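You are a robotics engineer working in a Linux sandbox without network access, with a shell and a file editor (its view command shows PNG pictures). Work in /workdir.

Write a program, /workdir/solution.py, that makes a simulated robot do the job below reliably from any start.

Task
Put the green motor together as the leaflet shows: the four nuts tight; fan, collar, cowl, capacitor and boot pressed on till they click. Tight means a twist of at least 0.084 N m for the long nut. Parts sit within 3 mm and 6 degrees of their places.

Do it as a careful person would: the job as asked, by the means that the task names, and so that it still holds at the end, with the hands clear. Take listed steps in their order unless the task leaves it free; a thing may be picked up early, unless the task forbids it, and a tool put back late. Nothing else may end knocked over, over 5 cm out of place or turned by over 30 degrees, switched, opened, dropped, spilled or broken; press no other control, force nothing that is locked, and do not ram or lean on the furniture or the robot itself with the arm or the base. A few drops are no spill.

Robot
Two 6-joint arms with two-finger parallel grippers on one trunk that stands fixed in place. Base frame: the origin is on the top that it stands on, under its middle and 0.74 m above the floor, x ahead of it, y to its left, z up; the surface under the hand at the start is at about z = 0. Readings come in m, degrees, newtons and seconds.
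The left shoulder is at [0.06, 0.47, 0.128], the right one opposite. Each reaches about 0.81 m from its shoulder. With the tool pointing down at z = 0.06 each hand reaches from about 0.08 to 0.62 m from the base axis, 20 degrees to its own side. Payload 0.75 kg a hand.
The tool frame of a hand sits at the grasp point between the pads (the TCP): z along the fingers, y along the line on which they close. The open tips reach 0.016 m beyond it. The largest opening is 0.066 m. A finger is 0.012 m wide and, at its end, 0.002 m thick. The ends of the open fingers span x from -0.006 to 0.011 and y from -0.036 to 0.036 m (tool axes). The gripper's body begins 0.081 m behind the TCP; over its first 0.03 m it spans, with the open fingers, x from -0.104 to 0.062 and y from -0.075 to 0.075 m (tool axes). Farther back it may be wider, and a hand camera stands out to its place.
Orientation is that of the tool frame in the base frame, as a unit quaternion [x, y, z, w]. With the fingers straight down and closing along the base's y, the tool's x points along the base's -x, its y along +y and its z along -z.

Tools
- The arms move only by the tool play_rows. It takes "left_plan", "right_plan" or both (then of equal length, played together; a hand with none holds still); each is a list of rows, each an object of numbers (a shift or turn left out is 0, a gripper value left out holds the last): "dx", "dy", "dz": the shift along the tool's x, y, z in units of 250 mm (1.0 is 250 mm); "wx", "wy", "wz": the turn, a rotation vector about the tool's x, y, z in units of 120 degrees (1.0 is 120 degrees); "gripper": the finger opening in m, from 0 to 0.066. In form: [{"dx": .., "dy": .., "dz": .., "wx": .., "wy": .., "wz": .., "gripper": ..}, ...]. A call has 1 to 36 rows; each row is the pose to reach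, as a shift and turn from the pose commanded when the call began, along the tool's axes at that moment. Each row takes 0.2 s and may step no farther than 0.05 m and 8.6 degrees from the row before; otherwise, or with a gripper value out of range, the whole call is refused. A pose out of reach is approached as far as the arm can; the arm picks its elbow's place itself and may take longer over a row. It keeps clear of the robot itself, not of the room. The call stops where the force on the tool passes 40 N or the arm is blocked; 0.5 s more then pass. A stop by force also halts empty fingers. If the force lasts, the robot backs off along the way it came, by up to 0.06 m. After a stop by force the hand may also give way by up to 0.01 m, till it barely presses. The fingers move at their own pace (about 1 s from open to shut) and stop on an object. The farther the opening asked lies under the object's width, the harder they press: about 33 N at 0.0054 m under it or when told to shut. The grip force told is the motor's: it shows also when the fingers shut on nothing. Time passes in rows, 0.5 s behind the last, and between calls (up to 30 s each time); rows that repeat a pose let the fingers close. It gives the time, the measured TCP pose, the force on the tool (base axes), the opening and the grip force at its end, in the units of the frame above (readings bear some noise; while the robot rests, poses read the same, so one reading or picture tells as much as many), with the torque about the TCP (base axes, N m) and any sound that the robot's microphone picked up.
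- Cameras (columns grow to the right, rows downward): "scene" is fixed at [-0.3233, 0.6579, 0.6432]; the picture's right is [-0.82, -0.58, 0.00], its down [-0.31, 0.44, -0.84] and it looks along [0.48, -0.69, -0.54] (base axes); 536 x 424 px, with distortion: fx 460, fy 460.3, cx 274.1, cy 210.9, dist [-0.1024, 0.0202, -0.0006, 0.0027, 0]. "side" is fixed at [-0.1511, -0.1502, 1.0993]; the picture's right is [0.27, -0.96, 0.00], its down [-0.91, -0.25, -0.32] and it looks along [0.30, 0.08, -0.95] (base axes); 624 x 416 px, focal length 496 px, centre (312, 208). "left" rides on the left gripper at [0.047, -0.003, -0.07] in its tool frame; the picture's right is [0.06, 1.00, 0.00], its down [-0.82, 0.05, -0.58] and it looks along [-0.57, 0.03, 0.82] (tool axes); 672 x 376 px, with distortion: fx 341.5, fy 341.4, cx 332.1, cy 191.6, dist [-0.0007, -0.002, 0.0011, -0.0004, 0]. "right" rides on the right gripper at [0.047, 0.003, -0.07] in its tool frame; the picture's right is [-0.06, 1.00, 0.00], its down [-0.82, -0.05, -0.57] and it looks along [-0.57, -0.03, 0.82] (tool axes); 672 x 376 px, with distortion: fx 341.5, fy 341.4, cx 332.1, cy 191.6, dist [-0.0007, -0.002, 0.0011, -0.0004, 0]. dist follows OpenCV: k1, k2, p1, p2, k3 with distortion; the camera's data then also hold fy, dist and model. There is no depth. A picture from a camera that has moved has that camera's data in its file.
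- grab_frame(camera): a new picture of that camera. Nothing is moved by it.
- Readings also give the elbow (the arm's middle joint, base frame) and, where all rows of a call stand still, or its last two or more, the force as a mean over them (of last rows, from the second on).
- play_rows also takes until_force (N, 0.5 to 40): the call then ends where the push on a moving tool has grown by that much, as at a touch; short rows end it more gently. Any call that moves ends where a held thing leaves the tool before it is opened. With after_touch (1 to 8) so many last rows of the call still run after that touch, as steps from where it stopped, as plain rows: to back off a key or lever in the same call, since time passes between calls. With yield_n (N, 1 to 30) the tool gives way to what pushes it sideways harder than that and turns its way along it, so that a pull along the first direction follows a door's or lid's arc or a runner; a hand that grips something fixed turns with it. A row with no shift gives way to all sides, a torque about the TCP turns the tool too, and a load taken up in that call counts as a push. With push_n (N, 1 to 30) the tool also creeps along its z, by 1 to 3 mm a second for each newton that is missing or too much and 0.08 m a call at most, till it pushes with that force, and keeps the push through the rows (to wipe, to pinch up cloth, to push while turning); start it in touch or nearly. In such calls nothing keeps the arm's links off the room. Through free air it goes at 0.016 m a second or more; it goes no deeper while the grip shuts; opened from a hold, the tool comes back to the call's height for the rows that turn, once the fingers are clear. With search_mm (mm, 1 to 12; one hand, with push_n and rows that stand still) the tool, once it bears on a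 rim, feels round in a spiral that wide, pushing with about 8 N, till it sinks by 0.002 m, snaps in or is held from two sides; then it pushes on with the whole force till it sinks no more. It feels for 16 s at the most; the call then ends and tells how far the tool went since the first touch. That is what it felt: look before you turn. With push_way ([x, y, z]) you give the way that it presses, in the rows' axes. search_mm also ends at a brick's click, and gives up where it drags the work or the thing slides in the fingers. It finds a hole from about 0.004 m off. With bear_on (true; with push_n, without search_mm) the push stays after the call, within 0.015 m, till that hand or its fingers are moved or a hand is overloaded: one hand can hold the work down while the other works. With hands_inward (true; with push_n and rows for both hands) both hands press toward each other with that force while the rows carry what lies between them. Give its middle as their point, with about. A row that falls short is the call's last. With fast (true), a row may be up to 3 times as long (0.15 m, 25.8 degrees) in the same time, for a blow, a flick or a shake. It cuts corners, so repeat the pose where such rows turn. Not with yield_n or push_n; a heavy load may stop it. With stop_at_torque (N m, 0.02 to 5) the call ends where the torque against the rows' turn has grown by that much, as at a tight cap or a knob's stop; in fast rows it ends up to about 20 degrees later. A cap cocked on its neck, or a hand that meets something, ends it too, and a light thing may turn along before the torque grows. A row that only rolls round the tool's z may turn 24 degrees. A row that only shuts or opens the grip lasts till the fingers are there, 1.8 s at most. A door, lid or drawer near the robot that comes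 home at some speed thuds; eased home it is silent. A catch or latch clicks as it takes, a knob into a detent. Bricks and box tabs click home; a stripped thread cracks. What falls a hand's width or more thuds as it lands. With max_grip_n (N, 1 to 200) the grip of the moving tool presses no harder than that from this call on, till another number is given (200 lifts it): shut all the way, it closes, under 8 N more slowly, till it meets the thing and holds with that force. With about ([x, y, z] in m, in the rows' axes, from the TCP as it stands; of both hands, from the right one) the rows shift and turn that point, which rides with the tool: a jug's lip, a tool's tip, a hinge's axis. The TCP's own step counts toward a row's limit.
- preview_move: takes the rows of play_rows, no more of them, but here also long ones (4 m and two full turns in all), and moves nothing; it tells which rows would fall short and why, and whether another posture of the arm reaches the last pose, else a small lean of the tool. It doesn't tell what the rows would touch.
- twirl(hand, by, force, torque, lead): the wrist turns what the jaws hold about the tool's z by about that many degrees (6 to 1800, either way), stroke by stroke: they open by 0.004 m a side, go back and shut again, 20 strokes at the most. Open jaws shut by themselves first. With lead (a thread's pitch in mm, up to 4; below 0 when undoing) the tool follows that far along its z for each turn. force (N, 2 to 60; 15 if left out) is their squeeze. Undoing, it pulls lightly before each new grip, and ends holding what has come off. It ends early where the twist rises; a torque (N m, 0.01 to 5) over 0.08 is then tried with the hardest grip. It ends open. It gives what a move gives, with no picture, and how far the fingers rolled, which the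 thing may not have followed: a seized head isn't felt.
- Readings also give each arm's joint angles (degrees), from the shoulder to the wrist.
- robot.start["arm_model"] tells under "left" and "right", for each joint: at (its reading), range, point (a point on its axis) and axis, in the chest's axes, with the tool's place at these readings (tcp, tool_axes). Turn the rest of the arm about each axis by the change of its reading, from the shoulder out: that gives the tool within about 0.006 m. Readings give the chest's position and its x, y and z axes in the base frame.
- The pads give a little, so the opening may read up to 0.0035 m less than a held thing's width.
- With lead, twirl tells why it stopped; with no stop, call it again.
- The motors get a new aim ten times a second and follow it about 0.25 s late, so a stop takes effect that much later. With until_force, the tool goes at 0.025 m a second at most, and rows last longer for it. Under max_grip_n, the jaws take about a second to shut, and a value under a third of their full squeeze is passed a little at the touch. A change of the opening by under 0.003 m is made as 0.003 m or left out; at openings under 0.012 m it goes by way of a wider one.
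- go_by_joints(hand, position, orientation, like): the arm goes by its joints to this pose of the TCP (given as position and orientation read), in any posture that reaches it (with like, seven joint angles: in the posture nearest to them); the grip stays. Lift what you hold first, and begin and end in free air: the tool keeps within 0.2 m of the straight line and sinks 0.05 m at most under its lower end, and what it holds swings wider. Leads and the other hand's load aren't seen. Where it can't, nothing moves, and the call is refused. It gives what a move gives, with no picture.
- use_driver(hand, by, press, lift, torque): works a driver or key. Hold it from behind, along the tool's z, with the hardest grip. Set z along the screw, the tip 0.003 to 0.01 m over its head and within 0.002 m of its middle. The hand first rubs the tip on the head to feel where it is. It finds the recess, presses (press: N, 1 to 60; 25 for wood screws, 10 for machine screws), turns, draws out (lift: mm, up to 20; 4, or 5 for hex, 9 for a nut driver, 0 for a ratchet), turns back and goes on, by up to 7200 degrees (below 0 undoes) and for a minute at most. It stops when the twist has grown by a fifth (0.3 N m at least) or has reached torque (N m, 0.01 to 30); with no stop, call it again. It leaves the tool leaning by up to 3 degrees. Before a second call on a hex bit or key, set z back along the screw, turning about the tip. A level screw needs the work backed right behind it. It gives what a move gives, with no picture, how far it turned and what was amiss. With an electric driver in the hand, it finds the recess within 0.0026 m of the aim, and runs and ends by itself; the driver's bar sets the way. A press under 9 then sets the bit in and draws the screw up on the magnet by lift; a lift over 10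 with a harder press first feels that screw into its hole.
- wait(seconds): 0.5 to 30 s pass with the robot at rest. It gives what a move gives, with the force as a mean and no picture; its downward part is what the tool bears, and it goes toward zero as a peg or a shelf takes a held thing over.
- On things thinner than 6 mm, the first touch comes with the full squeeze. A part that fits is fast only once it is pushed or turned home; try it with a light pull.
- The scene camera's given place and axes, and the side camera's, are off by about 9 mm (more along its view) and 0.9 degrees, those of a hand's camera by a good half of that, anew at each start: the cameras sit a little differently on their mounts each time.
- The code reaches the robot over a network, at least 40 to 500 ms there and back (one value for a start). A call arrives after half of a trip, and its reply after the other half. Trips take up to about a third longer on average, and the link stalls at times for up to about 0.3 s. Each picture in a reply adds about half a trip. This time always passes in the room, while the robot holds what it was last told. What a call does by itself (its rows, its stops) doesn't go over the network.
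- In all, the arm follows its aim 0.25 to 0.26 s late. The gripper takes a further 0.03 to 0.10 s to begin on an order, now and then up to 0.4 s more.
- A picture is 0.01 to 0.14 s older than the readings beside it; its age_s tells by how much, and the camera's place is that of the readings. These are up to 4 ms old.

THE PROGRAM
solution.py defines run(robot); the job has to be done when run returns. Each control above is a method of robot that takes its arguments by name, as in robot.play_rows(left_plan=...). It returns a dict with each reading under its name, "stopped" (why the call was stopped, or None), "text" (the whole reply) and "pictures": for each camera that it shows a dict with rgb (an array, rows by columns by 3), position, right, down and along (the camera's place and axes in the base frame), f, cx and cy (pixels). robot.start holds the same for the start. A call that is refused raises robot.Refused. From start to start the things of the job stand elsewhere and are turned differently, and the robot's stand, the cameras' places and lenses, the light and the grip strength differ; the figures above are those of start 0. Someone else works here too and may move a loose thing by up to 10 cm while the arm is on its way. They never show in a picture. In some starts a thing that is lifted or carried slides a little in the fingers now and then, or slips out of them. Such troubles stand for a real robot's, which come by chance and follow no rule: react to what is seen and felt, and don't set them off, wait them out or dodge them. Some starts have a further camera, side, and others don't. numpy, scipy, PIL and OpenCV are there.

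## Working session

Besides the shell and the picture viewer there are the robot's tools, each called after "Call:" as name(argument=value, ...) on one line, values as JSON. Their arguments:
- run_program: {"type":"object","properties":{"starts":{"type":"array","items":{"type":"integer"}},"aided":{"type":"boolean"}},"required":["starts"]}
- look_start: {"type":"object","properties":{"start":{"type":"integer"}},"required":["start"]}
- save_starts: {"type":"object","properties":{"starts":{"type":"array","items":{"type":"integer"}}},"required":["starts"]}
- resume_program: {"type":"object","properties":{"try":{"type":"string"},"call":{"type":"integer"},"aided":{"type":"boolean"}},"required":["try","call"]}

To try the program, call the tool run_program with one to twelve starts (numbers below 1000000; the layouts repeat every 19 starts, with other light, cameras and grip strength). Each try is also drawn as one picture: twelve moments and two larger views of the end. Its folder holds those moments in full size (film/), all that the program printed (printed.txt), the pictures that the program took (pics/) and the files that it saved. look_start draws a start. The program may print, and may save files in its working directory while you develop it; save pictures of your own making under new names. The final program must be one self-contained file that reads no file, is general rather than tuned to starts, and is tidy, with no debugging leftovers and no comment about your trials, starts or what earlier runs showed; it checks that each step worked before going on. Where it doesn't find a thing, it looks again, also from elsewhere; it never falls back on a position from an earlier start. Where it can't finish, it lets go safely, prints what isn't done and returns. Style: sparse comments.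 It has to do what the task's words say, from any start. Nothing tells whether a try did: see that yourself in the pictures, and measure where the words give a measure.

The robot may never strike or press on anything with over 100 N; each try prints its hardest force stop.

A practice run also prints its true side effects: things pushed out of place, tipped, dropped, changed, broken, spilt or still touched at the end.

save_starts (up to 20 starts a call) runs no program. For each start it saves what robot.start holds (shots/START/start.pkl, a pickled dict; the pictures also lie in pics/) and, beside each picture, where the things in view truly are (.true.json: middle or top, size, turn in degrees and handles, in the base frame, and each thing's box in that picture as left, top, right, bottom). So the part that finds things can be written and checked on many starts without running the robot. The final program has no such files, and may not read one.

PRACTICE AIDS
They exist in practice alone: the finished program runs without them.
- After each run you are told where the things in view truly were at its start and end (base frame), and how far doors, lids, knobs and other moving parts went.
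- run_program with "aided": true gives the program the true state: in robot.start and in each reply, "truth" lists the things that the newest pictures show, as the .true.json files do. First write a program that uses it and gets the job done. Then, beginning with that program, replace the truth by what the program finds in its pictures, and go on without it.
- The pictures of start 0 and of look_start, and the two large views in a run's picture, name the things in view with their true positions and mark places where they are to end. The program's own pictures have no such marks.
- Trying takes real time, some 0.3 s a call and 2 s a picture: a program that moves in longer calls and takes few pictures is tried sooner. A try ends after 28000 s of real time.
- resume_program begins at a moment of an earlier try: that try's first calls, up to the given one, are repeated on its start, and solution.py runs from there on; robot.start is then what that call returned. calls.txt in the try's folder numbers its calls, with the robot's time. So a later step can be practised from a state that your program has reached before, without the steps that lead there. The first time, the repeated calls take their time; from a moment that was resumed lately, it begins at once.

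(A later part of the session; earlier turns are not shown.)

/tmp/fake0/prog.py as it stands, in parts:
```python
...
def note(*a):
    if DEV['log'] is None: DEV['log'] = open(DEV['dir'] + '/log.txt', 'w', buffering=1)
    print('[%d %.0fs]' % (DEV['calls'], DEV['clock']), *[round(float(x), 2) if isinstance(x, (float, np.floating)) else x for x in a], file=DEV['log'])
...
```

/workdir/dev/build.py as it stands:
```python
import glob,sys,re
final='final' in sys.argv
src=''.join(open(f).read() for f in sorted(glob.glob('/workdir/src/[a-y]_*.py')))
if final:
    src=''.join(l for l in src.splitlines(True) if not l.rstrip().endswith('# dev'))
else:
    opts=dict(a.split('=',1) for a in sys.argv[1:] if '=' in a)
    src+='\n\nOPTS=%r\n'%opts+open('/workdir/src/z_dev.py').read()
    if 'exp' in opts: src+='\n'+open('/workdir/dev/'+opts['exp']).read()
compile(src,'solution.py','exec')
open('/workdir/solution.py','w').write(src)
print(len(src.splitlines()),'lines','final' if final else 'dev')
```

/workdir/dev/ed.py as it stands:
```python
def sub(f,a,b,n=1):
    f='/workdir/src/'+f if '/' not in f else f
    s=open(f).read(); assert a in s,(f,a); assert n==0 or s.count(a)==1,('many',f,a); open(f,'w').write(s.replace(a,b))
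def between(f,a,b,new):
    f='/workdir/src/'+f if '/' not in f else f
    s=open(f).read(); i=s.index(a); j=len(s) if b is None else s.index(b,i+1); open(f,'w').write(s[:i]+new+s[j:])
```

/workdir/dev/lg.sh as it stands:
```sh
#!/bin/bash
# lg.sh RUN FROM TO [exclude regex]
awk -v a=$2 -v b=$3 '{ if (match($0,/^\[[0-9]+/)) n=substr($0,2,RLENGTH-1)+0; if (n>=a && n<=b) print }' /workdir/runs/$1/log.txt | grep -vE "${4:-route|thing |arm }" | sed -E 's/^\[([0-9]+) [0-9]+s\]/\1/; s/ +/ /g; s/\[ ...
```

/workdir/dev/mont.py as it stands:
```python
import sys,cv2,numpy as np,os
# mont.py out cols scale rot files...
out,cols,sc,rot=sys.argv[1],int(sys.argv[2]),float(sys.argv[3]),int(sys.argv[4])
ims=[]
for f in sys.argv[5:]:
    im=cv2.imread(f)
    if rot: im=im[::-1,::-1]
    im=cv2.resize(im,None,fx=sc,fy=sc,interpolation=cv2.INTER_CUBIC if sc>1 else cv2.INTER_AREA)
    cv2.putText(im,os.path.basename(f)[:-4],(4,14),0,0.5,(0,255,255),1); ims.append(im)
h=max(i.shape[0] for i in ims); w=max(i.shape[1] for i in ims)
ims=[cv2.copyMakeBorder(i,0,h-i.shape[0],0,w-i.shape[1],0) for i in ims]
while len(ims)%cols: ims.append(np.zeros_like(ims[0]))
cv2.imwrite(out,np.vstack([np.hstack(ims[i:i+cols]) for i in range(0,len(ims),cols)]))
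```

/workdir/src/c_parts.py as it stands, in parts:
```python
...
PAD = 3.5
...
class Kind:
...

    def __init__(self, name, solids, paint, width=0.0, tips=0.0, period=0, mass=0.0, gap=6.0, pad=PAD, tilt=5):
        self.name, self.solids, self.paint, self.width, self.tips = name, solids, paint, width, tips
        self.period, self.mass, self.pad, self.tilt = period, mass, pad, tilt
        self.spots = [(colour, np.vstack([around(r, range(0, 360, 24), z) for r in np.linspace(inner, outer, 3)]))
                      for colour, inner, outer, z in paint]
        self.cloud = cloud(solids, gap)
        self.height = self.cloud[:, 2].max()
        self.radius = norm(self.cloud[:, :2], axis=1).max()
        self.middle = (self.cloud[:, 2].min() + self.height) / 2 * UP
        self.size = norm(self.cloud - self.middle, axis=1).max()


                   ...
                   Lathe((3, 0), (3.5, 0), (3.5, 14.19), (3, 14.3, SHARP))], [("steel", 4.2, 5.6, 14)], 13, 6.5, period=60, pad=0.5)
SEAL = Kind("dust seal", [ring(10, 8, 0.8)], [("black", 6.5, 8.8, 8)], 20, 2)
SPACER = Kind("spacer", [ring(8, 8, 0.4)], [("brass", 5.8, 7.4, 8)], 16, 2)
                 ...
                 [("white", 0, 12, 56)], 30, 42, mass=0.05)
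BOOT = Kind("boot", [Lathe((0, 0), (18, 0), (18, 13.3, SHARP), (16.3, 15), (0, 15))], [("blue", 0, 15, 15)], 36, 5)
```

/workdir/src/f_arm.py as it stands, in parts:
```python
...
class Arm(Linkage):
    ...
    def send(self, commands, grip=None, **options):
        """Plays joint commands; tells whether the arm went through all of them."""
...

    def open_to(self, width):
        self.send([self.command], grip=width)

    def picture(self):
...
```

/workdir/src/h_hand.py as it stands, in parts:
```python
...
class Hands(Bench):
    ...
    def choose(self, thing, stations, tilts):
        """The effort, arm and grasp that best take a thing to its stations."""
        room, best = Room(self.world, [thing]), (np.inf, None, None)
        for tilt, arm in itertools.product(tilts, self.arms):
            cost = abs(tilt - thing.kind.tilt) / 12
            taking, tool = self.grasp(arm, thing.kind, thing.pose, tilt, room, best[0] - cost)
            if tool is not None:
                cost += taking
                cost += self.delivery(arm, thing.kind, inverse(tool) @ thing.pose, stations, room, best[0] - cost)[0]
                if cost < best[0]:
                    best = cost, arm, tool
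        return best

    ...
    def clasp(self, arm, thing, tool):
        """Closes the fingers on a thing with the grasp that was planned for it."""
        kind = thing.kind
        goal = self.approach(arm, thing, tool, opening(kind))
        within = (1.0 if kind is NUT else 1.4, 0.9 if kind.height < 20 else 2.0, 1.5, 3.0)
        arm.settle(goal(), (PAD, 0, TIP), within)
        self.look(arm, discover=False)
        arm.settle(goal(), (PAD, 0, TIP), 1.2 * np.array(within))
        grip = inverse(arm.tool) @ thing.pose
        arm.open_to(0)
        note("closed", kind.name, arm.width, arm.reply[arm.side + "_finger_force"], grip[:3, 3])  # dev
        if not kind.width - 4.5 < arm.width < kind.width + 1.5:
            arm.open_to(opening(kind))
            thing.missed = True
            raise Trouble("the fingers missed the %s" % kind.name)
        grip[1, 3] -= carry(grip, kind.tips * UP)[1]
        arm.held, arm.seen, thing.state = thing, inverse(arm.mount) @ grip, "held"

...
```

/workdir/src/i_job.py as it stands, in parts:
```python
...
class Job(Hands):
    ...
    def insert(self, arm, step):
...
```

```bash
cd /workdir; tail -3 /tmp/mon.txt; sort -k2 -n /tmp/mon.txt | tail -1; for s in 0 1 2 7; do echo == $s; grep -E "TROUBLE|closed|drag|relay|=====|END|reply" runs/015_start$s/log.txt | grep -v gate | sed -E 's/ +/ /g' | cut -c1-130; done
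```

```text
== 0
[28 63s] ===== rotor cpu 23 real 166
[35 74s] closed rotor 9.4 32.5 [ 23.4 0.64 128.68]
[53 100s] ===== slinger cpu 27 real 268
[60 112s] closed slinger 28.4 33.5 [ 4.67 0.29 19.46]
[84 140s] ===== bearing cpu 34 real 398
[91 152s] closed bearing 24.8 32.9 [ 3.69 -0.47 18.58]
[109 176s] ===== end shield cpu 42 real 535
[121 190s] closed end shield 37.4 32.2 [ 3.71 -0.62 31.16]
[151 224s] ===== dust seal cpu 50 real 730
[159 242s] closed dust seal 12.2 32.6 [ 6.48 0.11 20.1 ]
[160 243s] TROUBLE the fingers missed the dust seal
[163 246s] ===== dust seal cpu 53 real 789
[170 254s] closed dust seal 12.2 33.5 [ 5.42 0.06 20.12]
[171 255s] TROUBLE the fingers missed the dust seal
[174 258s] ===== dust seal cpu 56 real 826
[181 266s] closed dust seal 12.2 33.2 [ 5.57 -0.56 19.71]
[182 267s] TROUBLE the fingers missed the dust seal
[185 269s] ===== dust seal cpu 58 real 861
[192 277s] closed dust seal 12.6 32.9 [ 5.14 -0.3 19.91]
[193 278s] TROUBLE the fingers missed the dust seal
[196 280s] ===== dust seal cpu 60 real 894
[203 289s] closed dust seal 12.6 32.8 [ 5.61 0.04 19.74]
[204 290s] TROUBLE the fingers missed the dust seal
[204 290s] END cpu 62 real 919
== 1
[28 75s] ===== rotor cpu 29 real 193
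[35 86s] closed rotor 9.5 32.5 [ 22.43 0.14 129.06]
[53 114s] ===== slinger cpu 35 real 303
[63 131s] closed slinger 28.6 33.6 [ 3.68 -0.45 18.81]
[91 168s] ===== bearing cpu 42 real 483
[99 187s] closed bearing 24.8 32.9 [ 3.08 0.41 18.64]
[126 224s] ===== end shield cpu 50 real 677
[136 241s] closed end shield 37.4 33.3 [ 5.51 0.01 30.67]
[167 281s] ===== dust seal cpu 58 real 927
[170 281s] reply preview_move {'right hand would fall short': 'row 1, 2 (row 1: joint 6 at its end (1 is at the shoulder); short b
[183 300s] closed dust seal 12.2 32.9 [ 2.96 0.42 17.87]
[184 301s] TROUBLE the fingers missed the dust seal
[187 304s] ===== dust seal cpu 60 real 976
[201 313s] closed dust seal 12.2 33.2 [ 2.2 -0.66 17.21]
[202 314s] TROUBLE the fingers missed the dust seal
[205 317s] ===== dust seal cpu 61 real 1009
[219 327s] closed dust seal 12.2 32.9 [ 4.14 -0.56 18.51]
[220 328s] TROUBLE the fingers missed the dust seal
[223 331s] ===== dust seal cpu 63 real 1043
[237 340s] closed dust seal 12.2 33.5 [ 3.02 -0.47 18.22]
[238 342s] TROUBLE the fingers missed the dust seal
[241 344s] ===== dust seal cpu 64 real 1081
[255 354s] closed dust seal 12.2 32.5 [ 4.04 0.09 18.51]
[256 355s] TROUBLE the fingers missed the dust seal
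[256 355s] END cpu 66 real 1111
== 2
[26 45s] ===== rotor cpu 25 real 140
[33 73s] closed rotor 9.6 33.1 [ 22.78 0.33 129.09]
[52 100s] ===== slinger cpu 29 real 272
[52 100s] drag 3.31 left 30.0 [-34.64 20. 0. ]
[54 114s] TROUBLE the slinger was not where it had been
[54 114s] ===== slinger cpu 39 real 307
[56 118s] drag 4.29 left 30.0 [-34.64 20. 0. ]
[75 153s] closed slinger 28.6 33.0 [ 6.88 0.91 20.24]
[96 182s] ===== bearing cpu 59 real 522
[104 200s] closed bearing 24.7 33.1 [ 3.34 -0. 17.66]
[138 237s] ===== end shield cpu 66 real 707
[151 252s] closed end shield 37.4 33.0 [ 5.75 -0.53 31.69]
[183 288s] ===== dust seal cpu 74 real 905
[198 304s] closed dust seal 12.5 32.8 [ 2.48 -0.48 17.5 ]
[199 305s] TROUBLE the fingers missed the dust seal
[202 308s] ===== dust seal cpu 76 real 954
[215 316s] closed dust seal 12.5 32.9 [ 3.42 0.03 18.25]
[216 317s] TROUBLE the fingers missed the dust seal
[219 320s] ===== dust seal cpu 78 real 982
[232 328s] closed dust seal 12.5 33.0 [ 2.32 -0.26 17.62]
[233 329s] TROUBLE the fingers missed the dust seal
[236 332s] ===== dust seal cpu 80 real 1011
[249 340s] closed dust seal 12.5 33.0 [ 3.87 -0.02 18.66]
[250 341s] TROUBLE the fingers missed the dust seal
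[253 344s] ===== dust seal cpu 82 real 1043
[268 354s] closed dust seal 12.5 33.4 [ 3.57 0.58 18.27]
[269 355s] TROUBLE the fingers missed the dust seal
[269 355s] END cpu 84 real 1073
== 7
[34 89s] ===== rotor cpu 33 real 222
[43 107s] closed rotor 9.5 33.5 [ 40.54 0.23 123.07]
[61 135s] ===== slinger cpu 38 real 344
[69 150s] closed slinger 28.4 32.7 [ 4.5 -0.28 20.39]
[88 178s] ===== bearing cpu 45 real 479
[102 199s] closed bearing 24.5 33.0 [ 5.74 1.23 19.46]
[132 237s] ===== end shield cpu 54 real 680
[139 251s] closed end shield 37.3 33.3 [ 8.48 0.61 29.91]
[175 294s] ===== dust seal cpu 61 real 901
[189 312s] closed dust seal 12.6 32.8 [ 3.01 -0.32 18.09]
[190 313s] TROUBLE the fingers missed the dust seal
[193 316s] ===== dust seal cpu 63 real 952
[206 326s] closed dust seal 12.8 33.2 [ 2.62 0.67 17.17]
[207 327s] TROUBLE the fingers missed the dust seal
[210 330s] ===== dust seal cpu 65 real 985
[223 340s] closed dust seal 12.8 33.3 [ 3.18 -0.39 17.73]
[224 341s] TROUBLE the fingers missed the dust seal
[227 344s] ===== dust seal cpu 67 real 1018
[240 354s] closed dust seal 12.8 32.8 [ 3.17 0.23 18.52]
[241 355s] TROUBLE the fingers missed the dust seal
[244 358s] ===== dust seal cpu 68 real 1051
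[258 367s] closed dust seal 12.8 32.8 [ 3.7 -0.77 18.65]
[259 369s] TROUBLE the fingers missed the dust seal
[259 369s] END cpu 69 real 1081tail: cannot open '/tmp/mon.txt' for reading: No such file or directory
sort: cannot read: /tmp/mon.txt: No such file or directory
```

```bash
cd /workdir; cat > /tmp/e.py <<'EOF'
import sys; sys.path.insert(0,'/workdir/dev')
from ed import *
sub('c_parts.py','''gap=6.0, pad=PAD, tilt=5):
''','''gap=6.0, pad=PAD, squeeze=200):
''')
sub('c_parts.py','self.period, self.mass, self.pad, self.tilt = period, mass, pad, tilt','self.period, self.mass, self.pad, self.squeeze = period, mass, pad, squeeze')
sub('c_parts.py','[("black", 6.5, 8.8, 8)], 20, 2)','[("black", 6.5, 8.8, 8)], 20, 2, squeeze=4)')
sub('c_parts.py','[("blue", 0, 15, 15)], 36, 5)','[("blue", 0, 15, 15)], 36, 5, squeeze=8)')
sub('h_hand.py','abs(tilt - thing.kind.tilt) / 12','abs(tilt - 5) / 12')
sub('f_arm.py','''    def open_to(self, width):
        self.send([self.command], grip=width)
''','''    def open_to(self, width, squeeze=200):
        self.send([self.command], grip=width, max_grip_n=squeeze)
''')
sub('h_hand.py','''        arm.open_to(0)
        note("closed"''','''        arm.open_to(0, kind.squeeze)
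        note("closed"''')
EOF
python /tmp/e.py; python dev/build.py skip=nut state=015_start0/state_dustseal_151.pkl; sed -n 150,154p runs/015_start0/calls.txt | cut -c1-150; dev/lg.sh 015_start7 61 175 'route|thing |arm |settle|view |feel' 150
```

```text
2093 lines dev
150 224.0 s go_by_joints
151 224.0 s grab_frame
152 230.9 s play_rows
153 236.0 s play_rows
154 236.0 s grab_frame
61 placed rotor [-0.04 0.22 14.3 0.19 0.2 -0.]
61 truth cleaned rotor [190, -70, 97] z [0.014, 0.179] yaw -91.0 tilt 0 
61 ===== slinger cpu 38 real 344
61 plan slinger left 6.65 [226.42 32.98 -0.05] tilt 20.01 [67.31 20.17 107.01 7.67 33.48 -18.22]
69 closed slinger 28.4 32.7 [4.5 -0.28 20.39]
71 deliver 2.27 0 [76.83 26.58 56.54 0.48 77.84 -2.72]
79 truth white grease slinger [190, -69, 188] z [0.184, 0.193] yaw -103.0 tilt 2 
79 ===== gate slinger cpu 43 real 431
80 gate 179.0 foot 171.78 off [0.26 -0.79 -0.37] [-0.9 1.7 -0.7]
81 truth white grease slinger [190, -71, 177] z [0.172, 0.182] yaw -103.0 tilt 3 
82 near 111.3 [0.5 -1.9 1.4]
83 seat 104.74 [-1.4 2.7 3.2]
84 truth white grease slinger [190, -70, 110] z [0.106, 0.115] yaw -103.0 tilt 2 
88 placed slinger [0.25 -0.04 105.59 -0.6 0.01 -0.01]
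88 truth white grease slinger [190, -70, 110] z [0.106, 0.114] yaw -103.0 tilt 0 
88 ===== bearing cpu 45 real 479
88 plan bearing left 6.77 [39.16 86.73 0.04] tilt 29.99 [90.77 4.96 134.6 22.2 11.58 -29.33]
102 closed bearing 24.5 33.0 [5.74 1.23 19.46]
104 deliver 3.33 30 [78.45 17.36 74.44 -4.78 57.58 9.07]
123 truth sealed motor bearing [190, -68, 189] z [0.185, 0.193] yaw -33.0 tilt 1 
123 ===== gate bearing cpu 51 real 618
124 gate 179.0 foot 171.91 off [0.5 -1.39 -0.67] [-0.9 2. -0.4]
125 truth sealed motor bearing [190, -71, 177] z [0.172, 0.181] yaw -33.0 tilt 2 
126 near 119.68 [0.1 0.2 0.8]
127 seat 113.45 [-0.6 2.7 3.5]
128 truth sealed motor bearing [190, -71, 118] z [0.114, 0.123] yaw -33.0 tilt 1 
132 placed bearing [0.16 0.05 113.48 -0.08 0.03 29.99]
132 truth sealed motor bearing [190, -70, 118] z [0.114, 0.122] yaw -33.0 tilt 0 
132 ===== end shield cpu 54 real 680
132 plan end shield left 3.07 [263.78 222.69 -0.01] tilt 19.96 [49.89 -4.08 139.14 2.36 25.02 -4.86]
139 closed end shield 37.3 33.3 [8.48 0.61 29.91]
141 deliver 1.66 0 [76.46 25.74 57.32 1.21 76.8 -3.24]
159 truth green end shield [191, -72, 177] z [0.165, 0.19] yaw -90.0 tilt 1 
159 ===== gate end shield cpu 57 real 819
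160 gate 160.8 foot 151.67 off [0.22 1.13 -0.8] [-1.1 4.6 -3.1]
161 truth green end shield [190, -70, 164] z [0.15, 0.177] yaw -90.0 tilt 2 
166 truth green end shield [190, -70, 140] z [0.128, 0.153] yaw -90.0 tilt 0 
166 ===== gate end shield cpu 59 real 854
167 gate 125.5 foot 120.2 off [-0.11 0.47 0.] [-0.8 1.2 -1.6]
168 truth green end shield [190, -70, 132] z [0.119, 0.145] yaw -90.0 tilt 1 
169 near 110.81 [0.5 -5.4 -1.6]
170 seat 106.69 [-0.6 4.5 2.6]
171 truth green end shield [190, -70, 118] z [0.106, 0.13] yaw -90.0 tilt 0 
175 placed end shield [-0.22 0.32 106.21 -0.16 0.24 -0.25]
175 truth green end shield [190, -70, 118] z [0.106, 0.13] yaw -90.0 tilt 0 
175 ===== dust seal cpu 61 real 901
```

Call:
resume_program(try="015_start0", call=151, aided=true)

```text
start 0: the program ran to its end; ended at 964 s after 435 calls; force stops 0; side effects: none; picture: runs/016_start0/film.png
truly, at the start (base frame, m): cleaned rotor middle [0.18, 0.155, 0.091], turned -90.0 degrees; white grease slinger middle [0.033, 0.115, 0.004], turned -114.0 degrees; sealed motor bearing middle [0.105, 0.096, 0.004], turned -101.0 degrees; green end shield middle [0.226, 0.321, 0.012], turned -85.0 degrees; black dust seal middle [-0.016, -0.101, 0.004], turned -105.0 degrees; brass spacer middle [-0.076, -0.132, 0.004], turned -65.0 degrees; long nut middle [0.143, 0.234, 0.007], turned -99.0 degrees; long nut middle [0.044, 0.288, 0.007], turned -93.0 degrees; long nut middle [-0.03, 0.096, 0.007], turned -67.0 degrees; long nut middle [0.091, 0.324, 0.007], turned -66.0 degrees; yellow cooling fan middle [0.087, -0.143, 0.011], turned -81.0 degrees; red fan collar middle [0.011, -0.345, 0.005], turned -126.0 degrees; black fan cowl middle [0.232, -0.315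, 0.034], turned -112.0 degrees; white motor capacitor middle [0.208, -0.155, 0.028], turned -60.0 degrees; blue capacitor boot middle [0.083, -0.271, 0.008], turned -61.0 degrees; winding wire coil middle [0.5, -0.4, 0.009], turned -70.0 degrees
truly, at the end (base frame, m): cleaned rotor middle [0.14, -0.02, 0.097], turned -101.0 degrees; white grease slinger middle [0.14, -0.02, 0.11], turned -137.0 degrees; sealed motor bearing middle [0.14, -0.02, 0.118], turned -146.0 degrees; green end shield middle [0.14, -0.019, 0.118], turned -90.0 degrees; black dust seal middle [0.145, -0.034, 0.14], turned 176.0 degrees; long nut middle [0.143, 0.234, 0.007], turned -99.0 degrees; long nut middle [0.044, 0.288, 0.007], turned -93.0 degrees; long nut middle [-0.03, 0.096, 0.007], turned -67.0 degrees; long nut middle [0.091, 0.324, 0.007], turned -66.0 degrees; yellow cooling fan middle [0.14, -0.02, 0.16], turned -89.0 degrees; red fan collar middle [0.14, -0.02, 0.176], turned 140.0 degrees; black fan cowl middle [0.14, -0.019, 0.149], turned -63.0 degrees; white motor capacitor middle [0.14, -0.094, 0.082], turned -35.0 degrees; blue capacitor boot middle [0.14, -0.094, 0.108], turned -59.0 degrees; stripped grey stator middle [0.51, 0.44, 0.024], turned -70.0 degrees; scrap tray middle [0.17, 0.65, 0.013], turned -90.0 degrees
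Traceback (most recent call last):
  File "solution.py", line 2088, in run
    globals().get('experiment', Job.work)(bench)
    ~~~~~~~~~~~~~~~~~~~~~~~~~~~~~~~~~~~~~^^^^^^^
  File "solution.py", line 1999, in work
    self.insert(self.fetch(step), step)
                ~~~~~~~~~~^^^^^^
  File "solution.py", line 1826, in fetch
    raise Trouble("the %s was not found" % kind.name)
<run_path>.Trouble: the boot was not found
```

```bash
cd /workdir; dev/lg.sh 016_start0 151 400 'route|thing |arm |settle|view |seek|deliver|=====' 150 | head -170
```

```text
151 plan dust seal right 6.03 [-18.32 -103.36 -0.04] tilt 29.91 [103.08 3.65 136.53 -10.52 10.12 13.53]
154 found dust seal [-15.89 -102.8] 0.63 0.94
159 closed dust seal 18.0 3.2 [6.74 -0.11 19.9]
161 feel dust seal 0.5 0.63 0.92 [-0.79 0.97 -1.12 0.07 0.08 -0.01]
161 feel dust seal 2.5 0.75 0.97 [-1.38 4.38 -3.29 2.81 0.97 -0.69]
163 feel dust seal 0.5 0.74 0.99 [-0.05 0.25 -0.19 -0.19 0.18 -0.17]
166 feel dust seal 0.5 0.74 0.99 [-0. 0.09 -0.07 0.07 0.05 -0.04]
169 feel dust seal 0.5 0.75 0.98 [-0.02 0.08 -0.04 0.01 0.06 -0.04]
169 truth black dust seal [139, -27, 193] z [0.188, 0.197] yaw -125.0 tilt 3 
170 gate 179.0 foot 174.52 off [0.24 0.84 -0.67] [-0.2 -2.6 1.9]
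171 feel dust seal 0.5 0.73 1.0 [-0.01 0.1 0.06 2.8 0.18 0.3]
171 truth black dust seal [139, -25, 183] z [0.179, 0.187] yaw -124.0 tilt 1 
172 near 134.92 [0.1 -0.6 1.9]
173 seat 125.85 [-0.6 -1.1 -0.5]
174 feel dust seal 0.5 0.17 1.0 [0.16 0.69 0.7 1.06 0.76 -0.55]
174 feel dust seal 2.5 0.32 0.99 [-0.55 7.08 2.15 2.97 2.44 -4.75]
174 feel dust seal 4 0.33 1.0 [-0.72 7.44 2.6 7.69 3.67 -4.84]
174 truth black dust seal [137, -29, 147] z [0.133, 0.16] yaw 161.0 tilt 90 
178 placed dust seal [0.4 -0.44 130.18 0. -0. -110.]
178 truth black dust seal [142, -30, 140] z [0.128, 0.152] yaw 166.0 tilt 90 
178 plan spacer right 3.73 [-76.37 -133. 0.05] tilt 10.05 [111.2 8.95 122.66 2.45 38.47 -10.51]
185 closed spacer 14.8 33.2 [3.52 -0.42 19.23]
187 feel spacer 0.5 0.87 0.57 [-0.31 -0.32 0.64 0.77 0.49 0.03]
189 feel spacer 0.5 0.86 1.0 [0.02 -0.07 0.07 -0.09 -0.01 -0.01]
192 feel spacer 0.5 0.85 1.0 [0.03 -0.08 0.05 -0.26 -0.1 -0.02]
196 feel spacer 0.5 0.85 1.0 [0. 0.01 -0.02 -0.16 -0.1 0.]
196 truth brass spacer [140, -20, 187] z [0.183, 0.192] yaw -106.0 tilt 1 
197 gate 179.0 foot 173.43 off [-0.13 0.43 -0.68] [0.4 -0.6 0.6]
198 feel spacer 0.5 0.78 0.96 [0.05 -0.07 -0.02 -0.58 -0.36 0.01]
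198 truth brass spacer [140, -19, 177] z [0.173, 0.181] yaw -106.0 tilt 2 
199 near 148.74 [0.4 3. 3.7]
200 seat 136.52 [-1.2 -5.9 4.8]
201 feel spacer 0.5 0.35 0.46 [-0.14 0.18 -0.14 -0.17 -0.04 -0.03]
201 feel spacer 2.5 0.35 0.46 [-0.29 0.45 -0.48 0.07 0.12 -0.24]
201 feel spacer 4 0.35 0.46 [-0.11 0.14 -0.21 -0.66 -0.35 -0.1]
201 truth brass spacer [141, -19, 140] z [0.136, 0.144] yaw -106.0 tilt 2 
205 placed spacer [0.4 -0.49 138.18 0. -0. -130.]
205 truth brass spacer [140, -20, 134] z [0.13, 0.138] yaw -88.0 tilt 0 
205 plan fan right 2.88 [87.87 -144.61 -0.03] tilt 19.96 [86.26 -2.59 137.99 -4.45 24.79 9.88]
213 closed fan 20.5 33.3 [7.43 0.66 28.37]
215 feel fan 0.5 0.85 0.89 [-0.61 -0.2 -0.31 -0.52 -0.19 0.3]
217 feel fan 0.5 0.28 0.96 [-0.15 -0.43 -0.8 -1.39 -0.13 0.32]
217 feel fan 2.5 0.78 0.98 [-0.19 -0.15 -5.13 -0.37 0.49 -0.95]
219 feel fan 0.5 0.81 0.98 [0.01 0.02 -0.01 0.04 0.03 -0.03]
222 feel fan 0.5 0.81 0.95 [-0.02 0. -0.02 -0.05 0.03 -0.01]
225 feel fan 0.5 0.79 0.94 [0.01 0. -0.01 -0.01 0.02 -0.01]
225 truth yellow cooling fan [140, -20, 194] z [0.183, 0.205] yaw -84.0 tilt 0 
226 gate 179.0 foot 173.26 off [-0.17 1.37 -0.68] [-1.1 -2.1 -0.1]
227 feel fan 0.5 0.8 0.91 [0.01 -0.03 0.02 0.01 -0.08 0.06]
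227 truth yellow cooling fan [140, -18, 184] z [0.172, 0.196] yaw -84.0 tilt 1 
228 near 151.66 [0.2 3.5 0.2]
229 seat 147.8 [-0.8 -3.4 7.1]
230 feel fan 0.5 0.56 0.91 [-0.05 -0.41 0.15 -0.2 0.14 -0.07]
230 feel fan 2.5 0.59 0.92 [-0.06 -0.43 0.16 -0.21 0.15 -0.27]
230 feel fan 4 0.59 0.92 [-0.05 -0.43 0.17 -0.13 0.15 -0.32]
230 truth yellow cooling fan [141, -18, 159] z [0.147, 0.171] yaw -84.0 tilt 1 
231 push 8 147.76 [0.6 -0.9 12.2] [0.01, -0.09, 0.0] 0.95 20.5
232 push 12 147.66 [-0.3 -1.3 15.8] [0.04, 0.02, -0.01] 0.97 20.5
233 push 16 147.55 [-0.3 0. 20.1] [-0.02, -0.02, 0.05] 0.91 20.5
234 push 20 147.45 [-0.3 -1.2 21.5] [0.04, 0.0, 0.01] 0.84 20.5
235 reply play_rows {'heard': 'snap'}
235 push 24 146.57 [-0.9 -0.9 25.5] [-0.05, 0.0, 0.06] 0.97 20.5
236 push 28 146.48 [-1. -2. 29.1] [-0.02, -0.01, 0.02] 0.99 20.5
237 push 32 146.27 [-1. -0.5 28.7] [0.09, -0.1, 0.05] 1.0 20.5
238 push 36 145.34 [0.5 -1.6 29.5] [0.12, -0.09, 0.07] 1.21 20.5
240 feel fan 0.5 0.58 0.89 [0.04 0.09 1.42 -0.13 -0.08 0.07]
240 feel fan 2.5 0.58 0.89 [0.03 0.04 1.52 -0.05 -0.1 0.24]
240 feel fan 4 0.56 0.89 [0.03 0.02 1.54 -0.04 -0.11 0.26]
240 pressed 149.08 [-1. -0.9 4.]
240 truth yellow cooling fan [140, -19, 160] z [0.148, 0.172] yaw -85.0 tilt 1 
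241 reply play_rows {'heard': 'pop'}
244 placed fan [0.18 -0.4 148.45 -1.37 1.1 -90.01]
244 truth yellow cooling fan [140, -20, 161] z [0.149, 0.173] yaw -88.0 tilt 2 
267 plan collar right 7.41 [11.28 -348.77 0.] tilt 20.0 [111.16 -8.85 148.29 0.48 60.56 0.89]
274 closed collar 15.8 33.2 [1.53 -0.32 19.98]
276 feel collar 0.5 0.7 0.96 [-0.58 -0.09 0.94 1.15 0.35 -0.09]
276 feel collar 2.5 0.73 0.96 [-0.56 -0.11 1.45 1.61 0.31 -0.77]
276 feel collar 4 0.74 0.96 [-0.56 -0.11 1.44 1.67 0.28 -0.89]
278 feel collar 0.5 0.74 1.0 [0.02 0.05 -0.08 0.02 -0.12 -0.09]
281 feel collar 0.5 0.81 0.99 [-0.02 0. 0.08 0.11 0.03 -0.01]
283 feel collar 0.5 0.82 0.99 [0. 0.01 0.04 0.1 0.01 -0.02]
285 truth red fan collar [140, -19, 189] z [0.184, 0.194] yaw 144.0 tilt 2 
286 gate 179.0 foot 177.63 off [-0.3 0.52 -0.8] [0.5 -1.9 6.5]
287 wiggled 171.31 [0. 0.52 -0.8] [-1.5 -3.4 -0.3]
288 feel collar 0.5 0.71 0.98 [-0.08 0.07 -0.15 0.07 0.35 0.22]
288 feel collar 2.5 0.74 1.0 [-0.19 0.06 -0.24 -0.04 1.24 2.65]
288 feel collar 4 0.74 1.0 [-0.21 0.06 -0.25 -0.04 1.46 3.1]
288 truth red fan collar [140, -19, 176] z [0.171, 0.181] yaw 145.0 tilt 3 
289 seat 170.15 [-0.7 -4.1 6.6]
290 feel collar 0.5 0.76 0.98 [-0.01 0.02 0. 0.13 0.29 0.16]
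290 truth red fan collar [140, -18, 175] z [0.17, 0.18] yaw 145.0 tilt 3 
291 push 8 169.83 [0.7 -0.8 10.7] [0.02, 0.01, 0.0] 1.1 15.8
292 push 12 169.65 [0.8 -0.2 15.6] [-0.12, 0.02, 0.02] 1.33 15.8
293 push 16 169.54 [-0.6 -1. 17.5] [-0.03, 0.02, 0.0] 1.65 15.8
294 push 20 169.42 [0.3 -1. 21.] [-0.03, 0.03, -0.03] 1.71 15.8
295 push 24 169.35 [1.2 -1.5 23.2] [-0.12, 0.03, -0.05] 2.06 15.8
296 push 28 169.26 [2.6 2.1 29.2] [-0.18, 0.14, 0.02] 2.35 15.8
297 push 32 169.12 [0.9 -3.1 28.5] [-0.11, 0.14, 0.0] 2.63 15.8
298 reply play_rows {'heard': 'snap, snap'}
298 push 36 167.35 [0.4 -3.7 29.9] [-0.06, 0.11, 0.01] 3.05 15.8
299 reply play_rows {'heard': 'pop'}
300 feel collar 0.5 0.66 1.0 [-0.19 0.08 0.15 1.59 0.27 -0.22]
300 feel collar 2.5 0.58 1.0 [-0.18 0.4 -0.79 3.93 -0.43 -4.18]
300 feel collar 4 0.59 1.0 [-0.18 0.44 -0.83 4.38 -0.43 -4.32]
300 pressed 168.6 [-0.4 1.2 0.7]
300 truth red fan collar [140, -19, 174] z [0.17, 0.179] yaw 143.0 tilt 1 
301 reply play_rows {'heard': 'pop'}
304 placed collar [-0.03 -0.37 169.01 -0.15 0.09 180.]
304 truth red fan collar [140, -20, 176] z [0.171, 0.18] yaw 140.0 tilt 2 
305 plan cowl right 0.44 [235.19 -316.42 -0.09] tilt 0.02 [41.29 -14.33 136.77 -0. 57.59 -1.72]
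312 closed cowl 42.8 33.0 [3.71 -0.09 73.19]
314 feel cowl 0.5 0.59 0.88 [-1.13 0.55 1.62 0.45 0.81 -0.01]
314 feel cowl 2.5 0.59 0.86 [-0.73 0.57 1.48 0.54 -0. -0.25]
314 feel cowl 4 0.53 0.86 [-1.12 0.22 1.8 0.03 0.6 -0.22]
315 TROUBLE the cowl has slipped out of the fingers
321 found cowl [271.63 -366.5] 0.72 1.0
322 plan cowl right 0.46 [271.68 -366.47 0.] tilt 0.01 [26.15 -13.85 136.29 -0.01 57.56 -3.76]
329 closed cowl 43.2 33.1 [3.09 -0.03 73.09]
331 feel cowl 0.5 0.59 0.91 [-0.26 0.66 1.15 0.42 -0.15 0.]
331 feel cowl 2.5 0.6 0.93 [-0.29 0.65 1.21 0.42 -0.14 0.13]
331 feel cowl 4 0.58 0.93 [-0.28 0.66 1.2 0.43 -0.15 0.14]
333 feel cowl 0.5 0.49 0.72 [-0.19 0.08 0.24 -0.18 0.43 -0.01]
333 feel cowl 2.5 0.48 0.65 [0.07 0.27 0.1 0.15 -0.06 0.05]
333 feel cowl 4 0.48 0.65 [0.08 0.27 0.09 0.15 -0.07 0.05]
333 TROUBLE the cowl is not in the fingers as it should be
336 feel cowl 0.5 0.49 0.72 [-0.22 -0.15 0.34 -0.4 0.39 -0.02]
336 feel cowl 2.5 0.47 0.72 [-0.2 -0.09 0.3 -0.4 0.41 -0.17]
336 feel cowl 4 0.38 0.79 [-0.37 -0.65 0.23 -1.03 2.01 0.28]
338 feel cowl 0.5 0.54 0.88 [-0.26 -0.14 0.6 -0.29 0.52 -0.01]
338 feel cowl 2.5 0.54 0.88 [-0.28 -0.16 0.62 -0.31 0.54 0.04]
338 feel cowl 4 0.54 0.88 [-0.28 -0.16 0.62 -0.31 0.54 0.03]
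343 plan cowl right 0.43 [0.11 -165.69 0.] tilt 0.08 [101.15 -0.47 121.78 -0.04 58.62 0.9]
350 closed cowl 43.2 32.8 [3.36 -0.4 72.74]
352 feel cowl 0.5 0.51 0.85 [0.42 0.87 1.15 0.55 -0.57 0.]
352 feel cowl 2.5 0.55 0.88 [0.25 0.6 1.27 -0.19 -0.07 0.09]
352 feel cowl 4 0.53 0.88 [0.11 0.72 1.41 0.12 0.06 0.1]
354 feel cowl 0.5 0.51 0.74 [-0.35 -0.13 -0.01 -0.47 0.55 -0.01]
354 feel cowl 2.5 0.44 0.73 [-0.53 0.04 0.18 -0.13 0.84 0.3]
354 feel cowl 4 0.51 0.75 [-0.33 -0.17 -0.03 -0.6 0.56 -0.18]
357 feel cowl 0.5 0.53 0.71 [-0.03 0. -0.01 -0.02 0.06 -0.]
357 feel cowl 2.5 0.49 0.75 [-0.16 0.11 0.13 0.17 0.23 -0.01]
357 feel cowl 4 0.53 0.71 [0.01 -0.01 -0.01 -0.07 0.03 0.03]
359 feel cowl 0.5 0.54 0.68 [0.06 0.01 -0.04 -0.01 -0.04 -0.]
359 feel cowl 2.5 0.54 0.67 [0.08 -0.03 -0.06 -0.07 -0.06 0.02]
359 feel cowl 4 0.49 0.72 [-0.05 0.16 0.12 0.28 0.15 -0.09]
359 truth black fan cowl [140, -20, 190] z [0.155, 0.225] yaw -60.0 tilt 1 
360 gate 152.0 foot 144.07 off [0.12 0.47 0.] [-0.3 -2.7 -1.6]
361 feel cowl 0.5 0.52 0.49 [0.33 0.33 -0.13 0.56 -0.58 0.01]
361 feel cowl 2.5 0.51 0.52 [0.37 0.35 -0.12 0.6 -0.62 -0.04]
361 feel cowl 4 0.53 0.49 [0.35 0.35 -0.13 0.6 -0.61 -0.04]
361 truth black fan cowl [140, -18, 177] z [0.14, 0.214] yaw -60.0 tilt 2 
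363 feel cowl 0.5 0.54 0.45 [0.07 0.06 -0.01 0.07 -0.05 0.]
363 feel cowl 2.5 0.53 0.45 [0.09 0.06 -0. 0.06 -0.07 0.03]
363 feel cowl 4 0.53 0.45 [0.08 0.07 -0.01 0.08 -0.06 0.04]
365 feel cowl 0.5 0.55 0.4 [-0.08 0.02 -0.01 0.05 0.09 0.]
365 feel cowl 2.5 0.54 0.4 [-0.08 0.03 -0.01 0.05 0.09 0.1]
365 feel cowl 4 0.51 0.42 [-0.4 -0.14 0.12 -0.21 0.62 0.12]
365 truth black fan cowl [140, -20, 157] z [0.122, 0.193] yaw -60.0 tilt 1 
366 gate 119.3 foot 117.08 off [-0.54 0.45 -0.] [0.2 -4.7 3.9]
367 wiggled 116.48 [-0.08 0.82 -0.] [1.1 -0.4 9.5]
368 feel cowl 0.5 0.57 0.43 [0.59 0.25 0.16 0.26 -0.56 -0.]
368 feel cowl 2.5 0.55 0.47 [0.61 0.22 0.19 0.22 -0.59 -0.09]
368 feel cowl 4 0.55 0.48 [0.6 0.23 0.19 0.23 -0.57 -0.07]
368 truth black fan cowl [140, -18, 151] z [0.115, 0.186] yaw -61.0 tilt 1 
369 seat 116.91 [-0.4 -5.3 9.2]
370 feel cowl 0.5 0.54 0.36 [0.24 0.05 0.06 0.03 -0.22 -0.01]
370 feel cowl 2.5 0.55 0.38 [0.26 0.06 0.06 0.05 -0.25 -0.12]
370 feel cowl 4 0.54 0.38 [0.24 0.06 0.06 0.05 -0.23 -0.09]
370 truth black fan cowl [140, -18, 151] z [0.115, 0.186] yaw -61.0 tilt 1 
371 push 8 116.37 [0.4 -2.4 13.7] [-0.05, -0.03, 0.0] 0.64 42.8
```

```bash
cd /workdir; dev/lg.sh 016_start0 372 440 'route|thing |arm |settle|view |seek|deliver|=====|feel.* (2.5|4) ' 130 | head -90; dev/lg.sh 016_start0 313 322 'route|settle' 200; python dev/mont.py v/a.png 3 0.45 0 runs/016_start0/o/{156,158,161,163,169,171}.jpg
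```

```text
372 push 12 116.26 [0.1 -1.7 15.8] [0.0, -0.03, 0.0] 0.64 42.8
373 push 16 116.16 [-1. -1.8 17.2] [0.01, -0.06, -0.01] 0.66 42.8
374 push 20 116.08 [-0.5 0.3 22.] [-0.06, -0.11, -0.01] 0.6 42.8
375 push 24 113.97 [1. 0.6 23.] [-0.12, 0.0, 0.0] 0.66 42.8
376 reply play_rows {'heard': 'snap'}
376 push 28 110.12 [0.2 -0.6 26.8] [-0.1, -0.12, 0.03] 0.98 42.8
377 push 32 110.12 [-0.8 -0.6 32.6] [-0.02, -0.07, 0.0] 0.98 42.8
378 push 36 110.11 [-0.6 0.4 37.7] [-0.17, -0.26, 0.02] 0.94 42.8
380 feel cowl 0.5 0.29 0.5 [-0.27 -0.12 1.58 -0.37 0.47 -0.02]
380 pressed 115.24 [0. 0.2 -0.9]
380 truth black fan cowl [140, -19, 149] z [0.115, 0.183] yaw -63.0 tilt 0 
384 placed cowl [0.75 -0.15 115.47 0.31 -0.6 -40.]
384 truth black fan cowl [140, -19, 149] z [0.115, 0.183] yaw -63.0 tilt 0 
384 plan capacitor right 0.98 [211.29 -156.7 -0.02] tilt 9.8 [64.21 1.7 123.06 0.18 45.43 -2.54]
391 closed capacitor 28.4 32.8 [9.49 0.71 56.24]
393 feel capacitor 0.5 0.92 1.0 [-0.25 -0.19 0.7 0.12 -0.22 0.13]
395 feel capacitor 0.5 0.95 1.0 [-0.05 -0.23 0.22 -0.1 0.02 0.]
398 feel capacitor 0.5 0.95 1.0 [-0.01 -0.06 0.07 0. -0.01 0.]
400 feel capacitor 0.5 0.95 1.0 [-0.01 -0.03 0.01 -0.02 0.01 -0.]
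400 truth white motor capacitor [141, -94, 106] z [0.078, 0.135] yaw -35.0 tilt 1 
401 gate 73.3 foot 69.16 off [-0.3 0.09 -1.35] [-1.6 -1. 1.5]
402 feel capacitor 0.5 0.88 1.0 [0.03 0.06 -0.03 0.05 -0.03 0.]
402 truth white motor capacitor [140, -93, 97] z [0.068, 0.125] yaw -35.0 tilt 2 
403 near 64.06 [-0.4 -1.4 4.7]
404 seat 59.52 [-2.5 -8.5 16.1]
405 feel capacitor 0.5 0.7 0.98 [-0.57 -1.67 0.29 -1.73 0.58 0.01]
405 truth white motor capacitor [140, -93, 87] z [0.059, 0.116] yaw -35.0 tilt 2 
406 push 8 59.96 [0.5 0.2 10.2] [-0.01, -0.06, 0.02] 2.25 28.4
407 push 12 59.94 [-0.6 -0.3 14.5] [-0.05, 0.03, 0.02] 2.2 28.4
408 push 16 59.76 [0.9 -0.2 18.6] [-0.16, -0.07, 0.01] 2.22 28.4
409 push 20 59.63 [-0.6 0.6 19.7] [-0.04, -0.09, 0.02] 2.19 28.4
410 push 24 59.52 [-0.2 1. 20.4] [0.02, -0.13, 0.05] 2.18 28.4
411 reply play_rows {'heard': 'snap'}
411 push 28 55.13 [0.5 1.2 24.6] [0.03, -0.09, 0.05] 2.43 28.4
412 push 32 54.8 [0.8 -1.7 28.4] [0.15, -0.14, 0.08] 2.59 28.4
413 push 36 54.46 [-0.6 -1.8 32.1] [0.11, -0.17, 0.03] 2.67 28.4
415 feel capacitor 0.5 0.65 0.99 [0.7 1.22 0.44 1.7 -0.95 0.19]
415 pressed 54.9 [-0.1 -0.6 -2.7]
415 truth white motor capacitor [140, -94, 82] z [0.054, 0.11] yaw -35.0 tilt 0 
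419 placed capacitor [-73.95 0.36 53.46 -0.09 0.57 -70.]
419 truth white motor capacitor [140, -94, 82] z [0.054, 0.11] yaw -35.0 tilt 0 
425 plan boot right 3.59 [85.04 -272.29 -0.14] tilt 0.05 [82.7 -12.72 148.04 0.06 44.71 1.94]
432 closed boot 35.3 5.0 [3.28 0.11 21.09]
434 feel boot 0.5 0.89 0.99 [-0.12 1.67 0.68 0.48 0.13 0.01]
436 feel boot 0.5 0.86 0.98 [0.01 0. 0.07 0.03 0.09 -0.]
439 feel boot 0.5 0.91 0.99 [-0.05 -0.09 0.08 -0.31 0.06 0.01]
314 feel cowl 0.5 0.59 0.88 [-1.13 0.55 1.62 0.45 0.81 -0.01]
314 feel cowl 2.5 0.59 0.86 [-0.73 0.57 1.48 0.54 -0. -0.25]
314 feel cowl 4 0.53 0.86 [-1.12 0.22 1.8 0.03 0.6 -0.22]
314 view 314 right 
314 deliver 0.04 310 [79.84 22.83 51.87 -0.83 105.19 -2.08]
315 reply play_rows {'stopped': 'stopped in row 7 (right hand): the held thing left the tool; the commanded pose is now the measured one', 'heard': 'thud'}
315 stopped right stopped in row 7 (right hand): the held thing left the tool; the commanded pose is now the measured one []
315 TROUBLE the cowl has slipped out of the fingers
319 view 319 right ousing 0.84/0.2/0.0 | cowl 0.08/0.5/0.3 X0 | acitor 0.94/1.0/1.0 | cup 0.78/1.0/0.0
319 ===== cowl cpu 28 real 939
319 seek ['cowl'] right [177.58 -302.17 215.] 2157.02
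321 found cowl [271.63 -366.5] 0.72 1.0
321 view 321 right cowl 0.05/1.0/0.4 | acitor 0.88/1.0/1.0
322 plan cowl right 0.46 [271.68 -366.47 0.] tilt 0.01 [26.15 -13.85 136.29 -0.01 57.56 -3.76]
```

View /workdir/v/a.png

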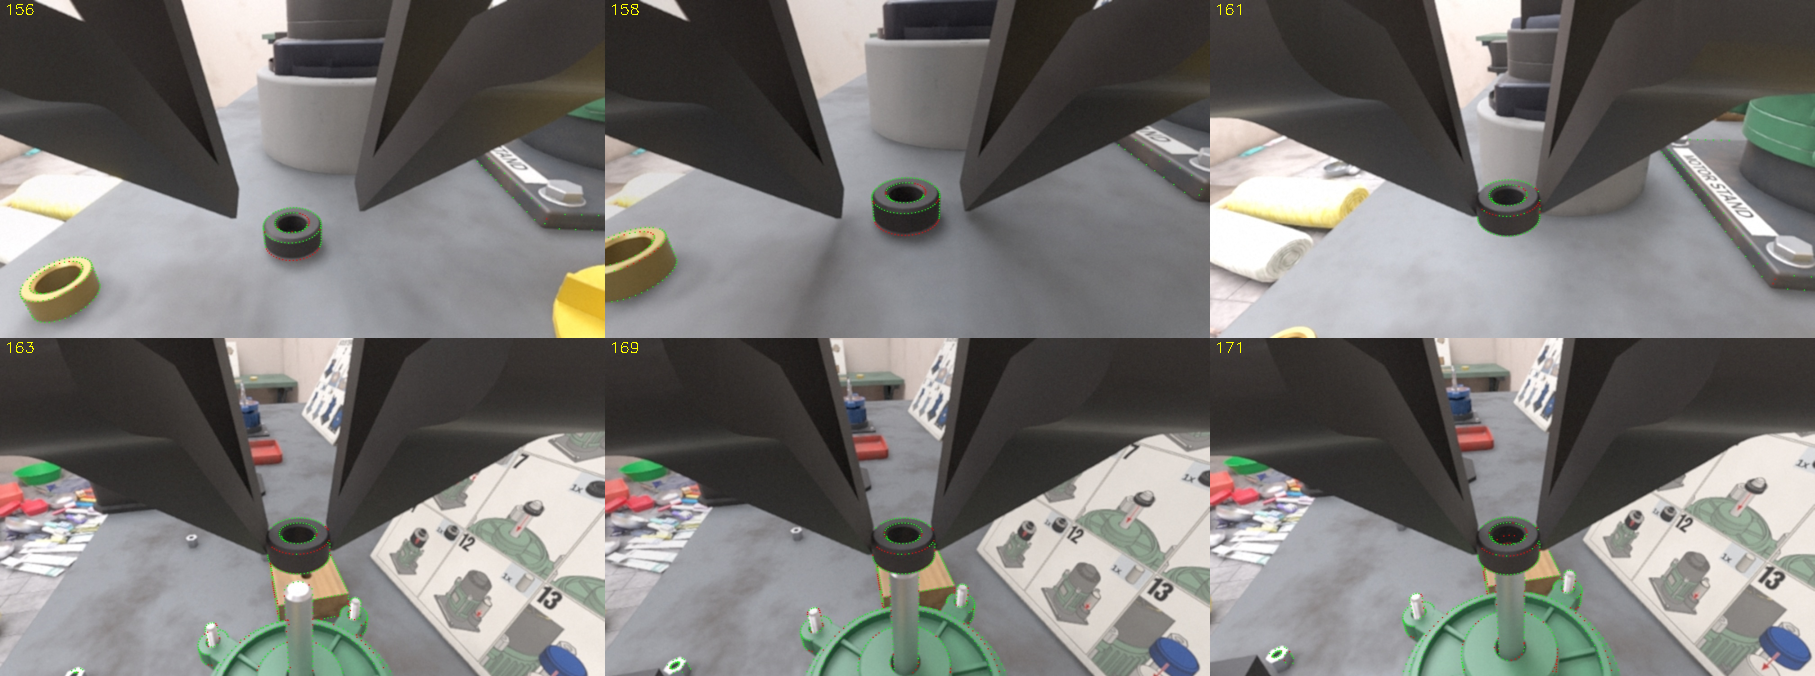

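```bash
cd /workdir; cat dev/crops.py | head -20; tail -22 runs/016_start0/log.txt | cut -c1-200 | head -8; grep -n "boot\|TROUBLE" runs/016_start0/log.txt | grep -v "view\|seek\|=====" | tail -22 | sed -E 's/ +/ /g' | cut -c1-160
```

```text
"""crops.py RUN KIND [n]: replays a run and tiles the closest views of a kind with the fit drawn on."""
import sys; sys.path.insert(0,'/workdir/dev')
from replay import *
import numpy as np, cv2
def collect(run,opts={}):
    g=program(opts); g['DEV']['draw']=False; out=[]; old=g['note_fit']
    def nf(view,thing,fit): out.append((view,thing,fit,view.camera.copy(),thing.pose.copy(),thing.state)); old(view,thing,fit)
    g['note_fit']=nf; g['run'](Played(run)); return g,out
[580 950s] seek ['boot'] left [245.79 383.26 215.  ] 57.88
[580 950s] route 215.0 0 0 18 [30.0, 30.0]
[582 955s] view 582 left block 0.94/0.5/0.0 | nut 0.84/1.0/1.0
[582 955s] seek ['boot'] right [ 245.79 -383.46  215.  ] 43.22
[582 955s] route 215.0 0 0 18 [30.0, 30.0]
[584 959s] view 584 right ousing 0.88/0.3/0.0 | boot 0.15/1.0/0.0 X0
[584 959s] seek ['boot'] right [  83.53 -201.13  215.  ] 38.59
[584 959s] route 215.0 0 0 18 [30.0, 30.0]
239:[315 424s] TROUBLE the cowl has slipped out of the fingers
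264:[333 449s] TROUBLE the cowl is not in the fingers as it should be
410:[425 565s] plan boot right 3.59 [ 85.04 -272.29 -0.14] tilt 0.05 [ 82.7 -12.72 148.04 0.06 44.71 1.94]
417:[432 576s] closed boot 35.3 5.0 [ 3.28 0.11 21.09]
418:[434 578s] feel boot 0.5 0.89 0.99 [-0.12 1.67 0.68 0.48 0.13 0.01]
422:[436 580s] feel boot 0.5 0.86 0.98 [ 0.01 0. 0.07 0.03 0.09 -0. ]
424:[439 584s] feel boot 0.5 0.91 0.99 [-0.05 -0.09 0.08 -0.31 0.06 0.01]
427:[441 585s] feel boot 0.5 0.91 0.99 [-0. -0.01 0. 0. 0.02 -0. ]
430:[441 585s] truth blue capacitor boot [140, -94, 122] z [0.115, 0.13] yaw -52.0 tilt 0 
433:[443 588s] feel boot 0.5 0.89 1.0 [ 0.02 -0. 0. -0. -0.06 -0. ]
435:[443 588s] truth blue capacitor boot [140, -94, 109] z [0.101, 0.118] yaw -52.0 tilt 2 
437:[445 590s] feel boot 0.5 0.9 1.0 [ 0.07 0.57 3.93 2.34 -0.25 -0.01]
439:[445 590s] truth blue capacitor boot [140, -93, 108] z [0.1, 0.116] yaw -53.0 tilt 0 
444:[449 598s] TROUBLE the boot has slipped out of the fingers
496:[486 692s] TROUBLE the boot was not found
547:[519 780s] TROUBLE the boot was not found
598:[552 872s] TROUBLE the boot was not found
650:[586 964s] TROUBLE the boot was not found
660:<run_path>.Trouble: the boot was not found
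```

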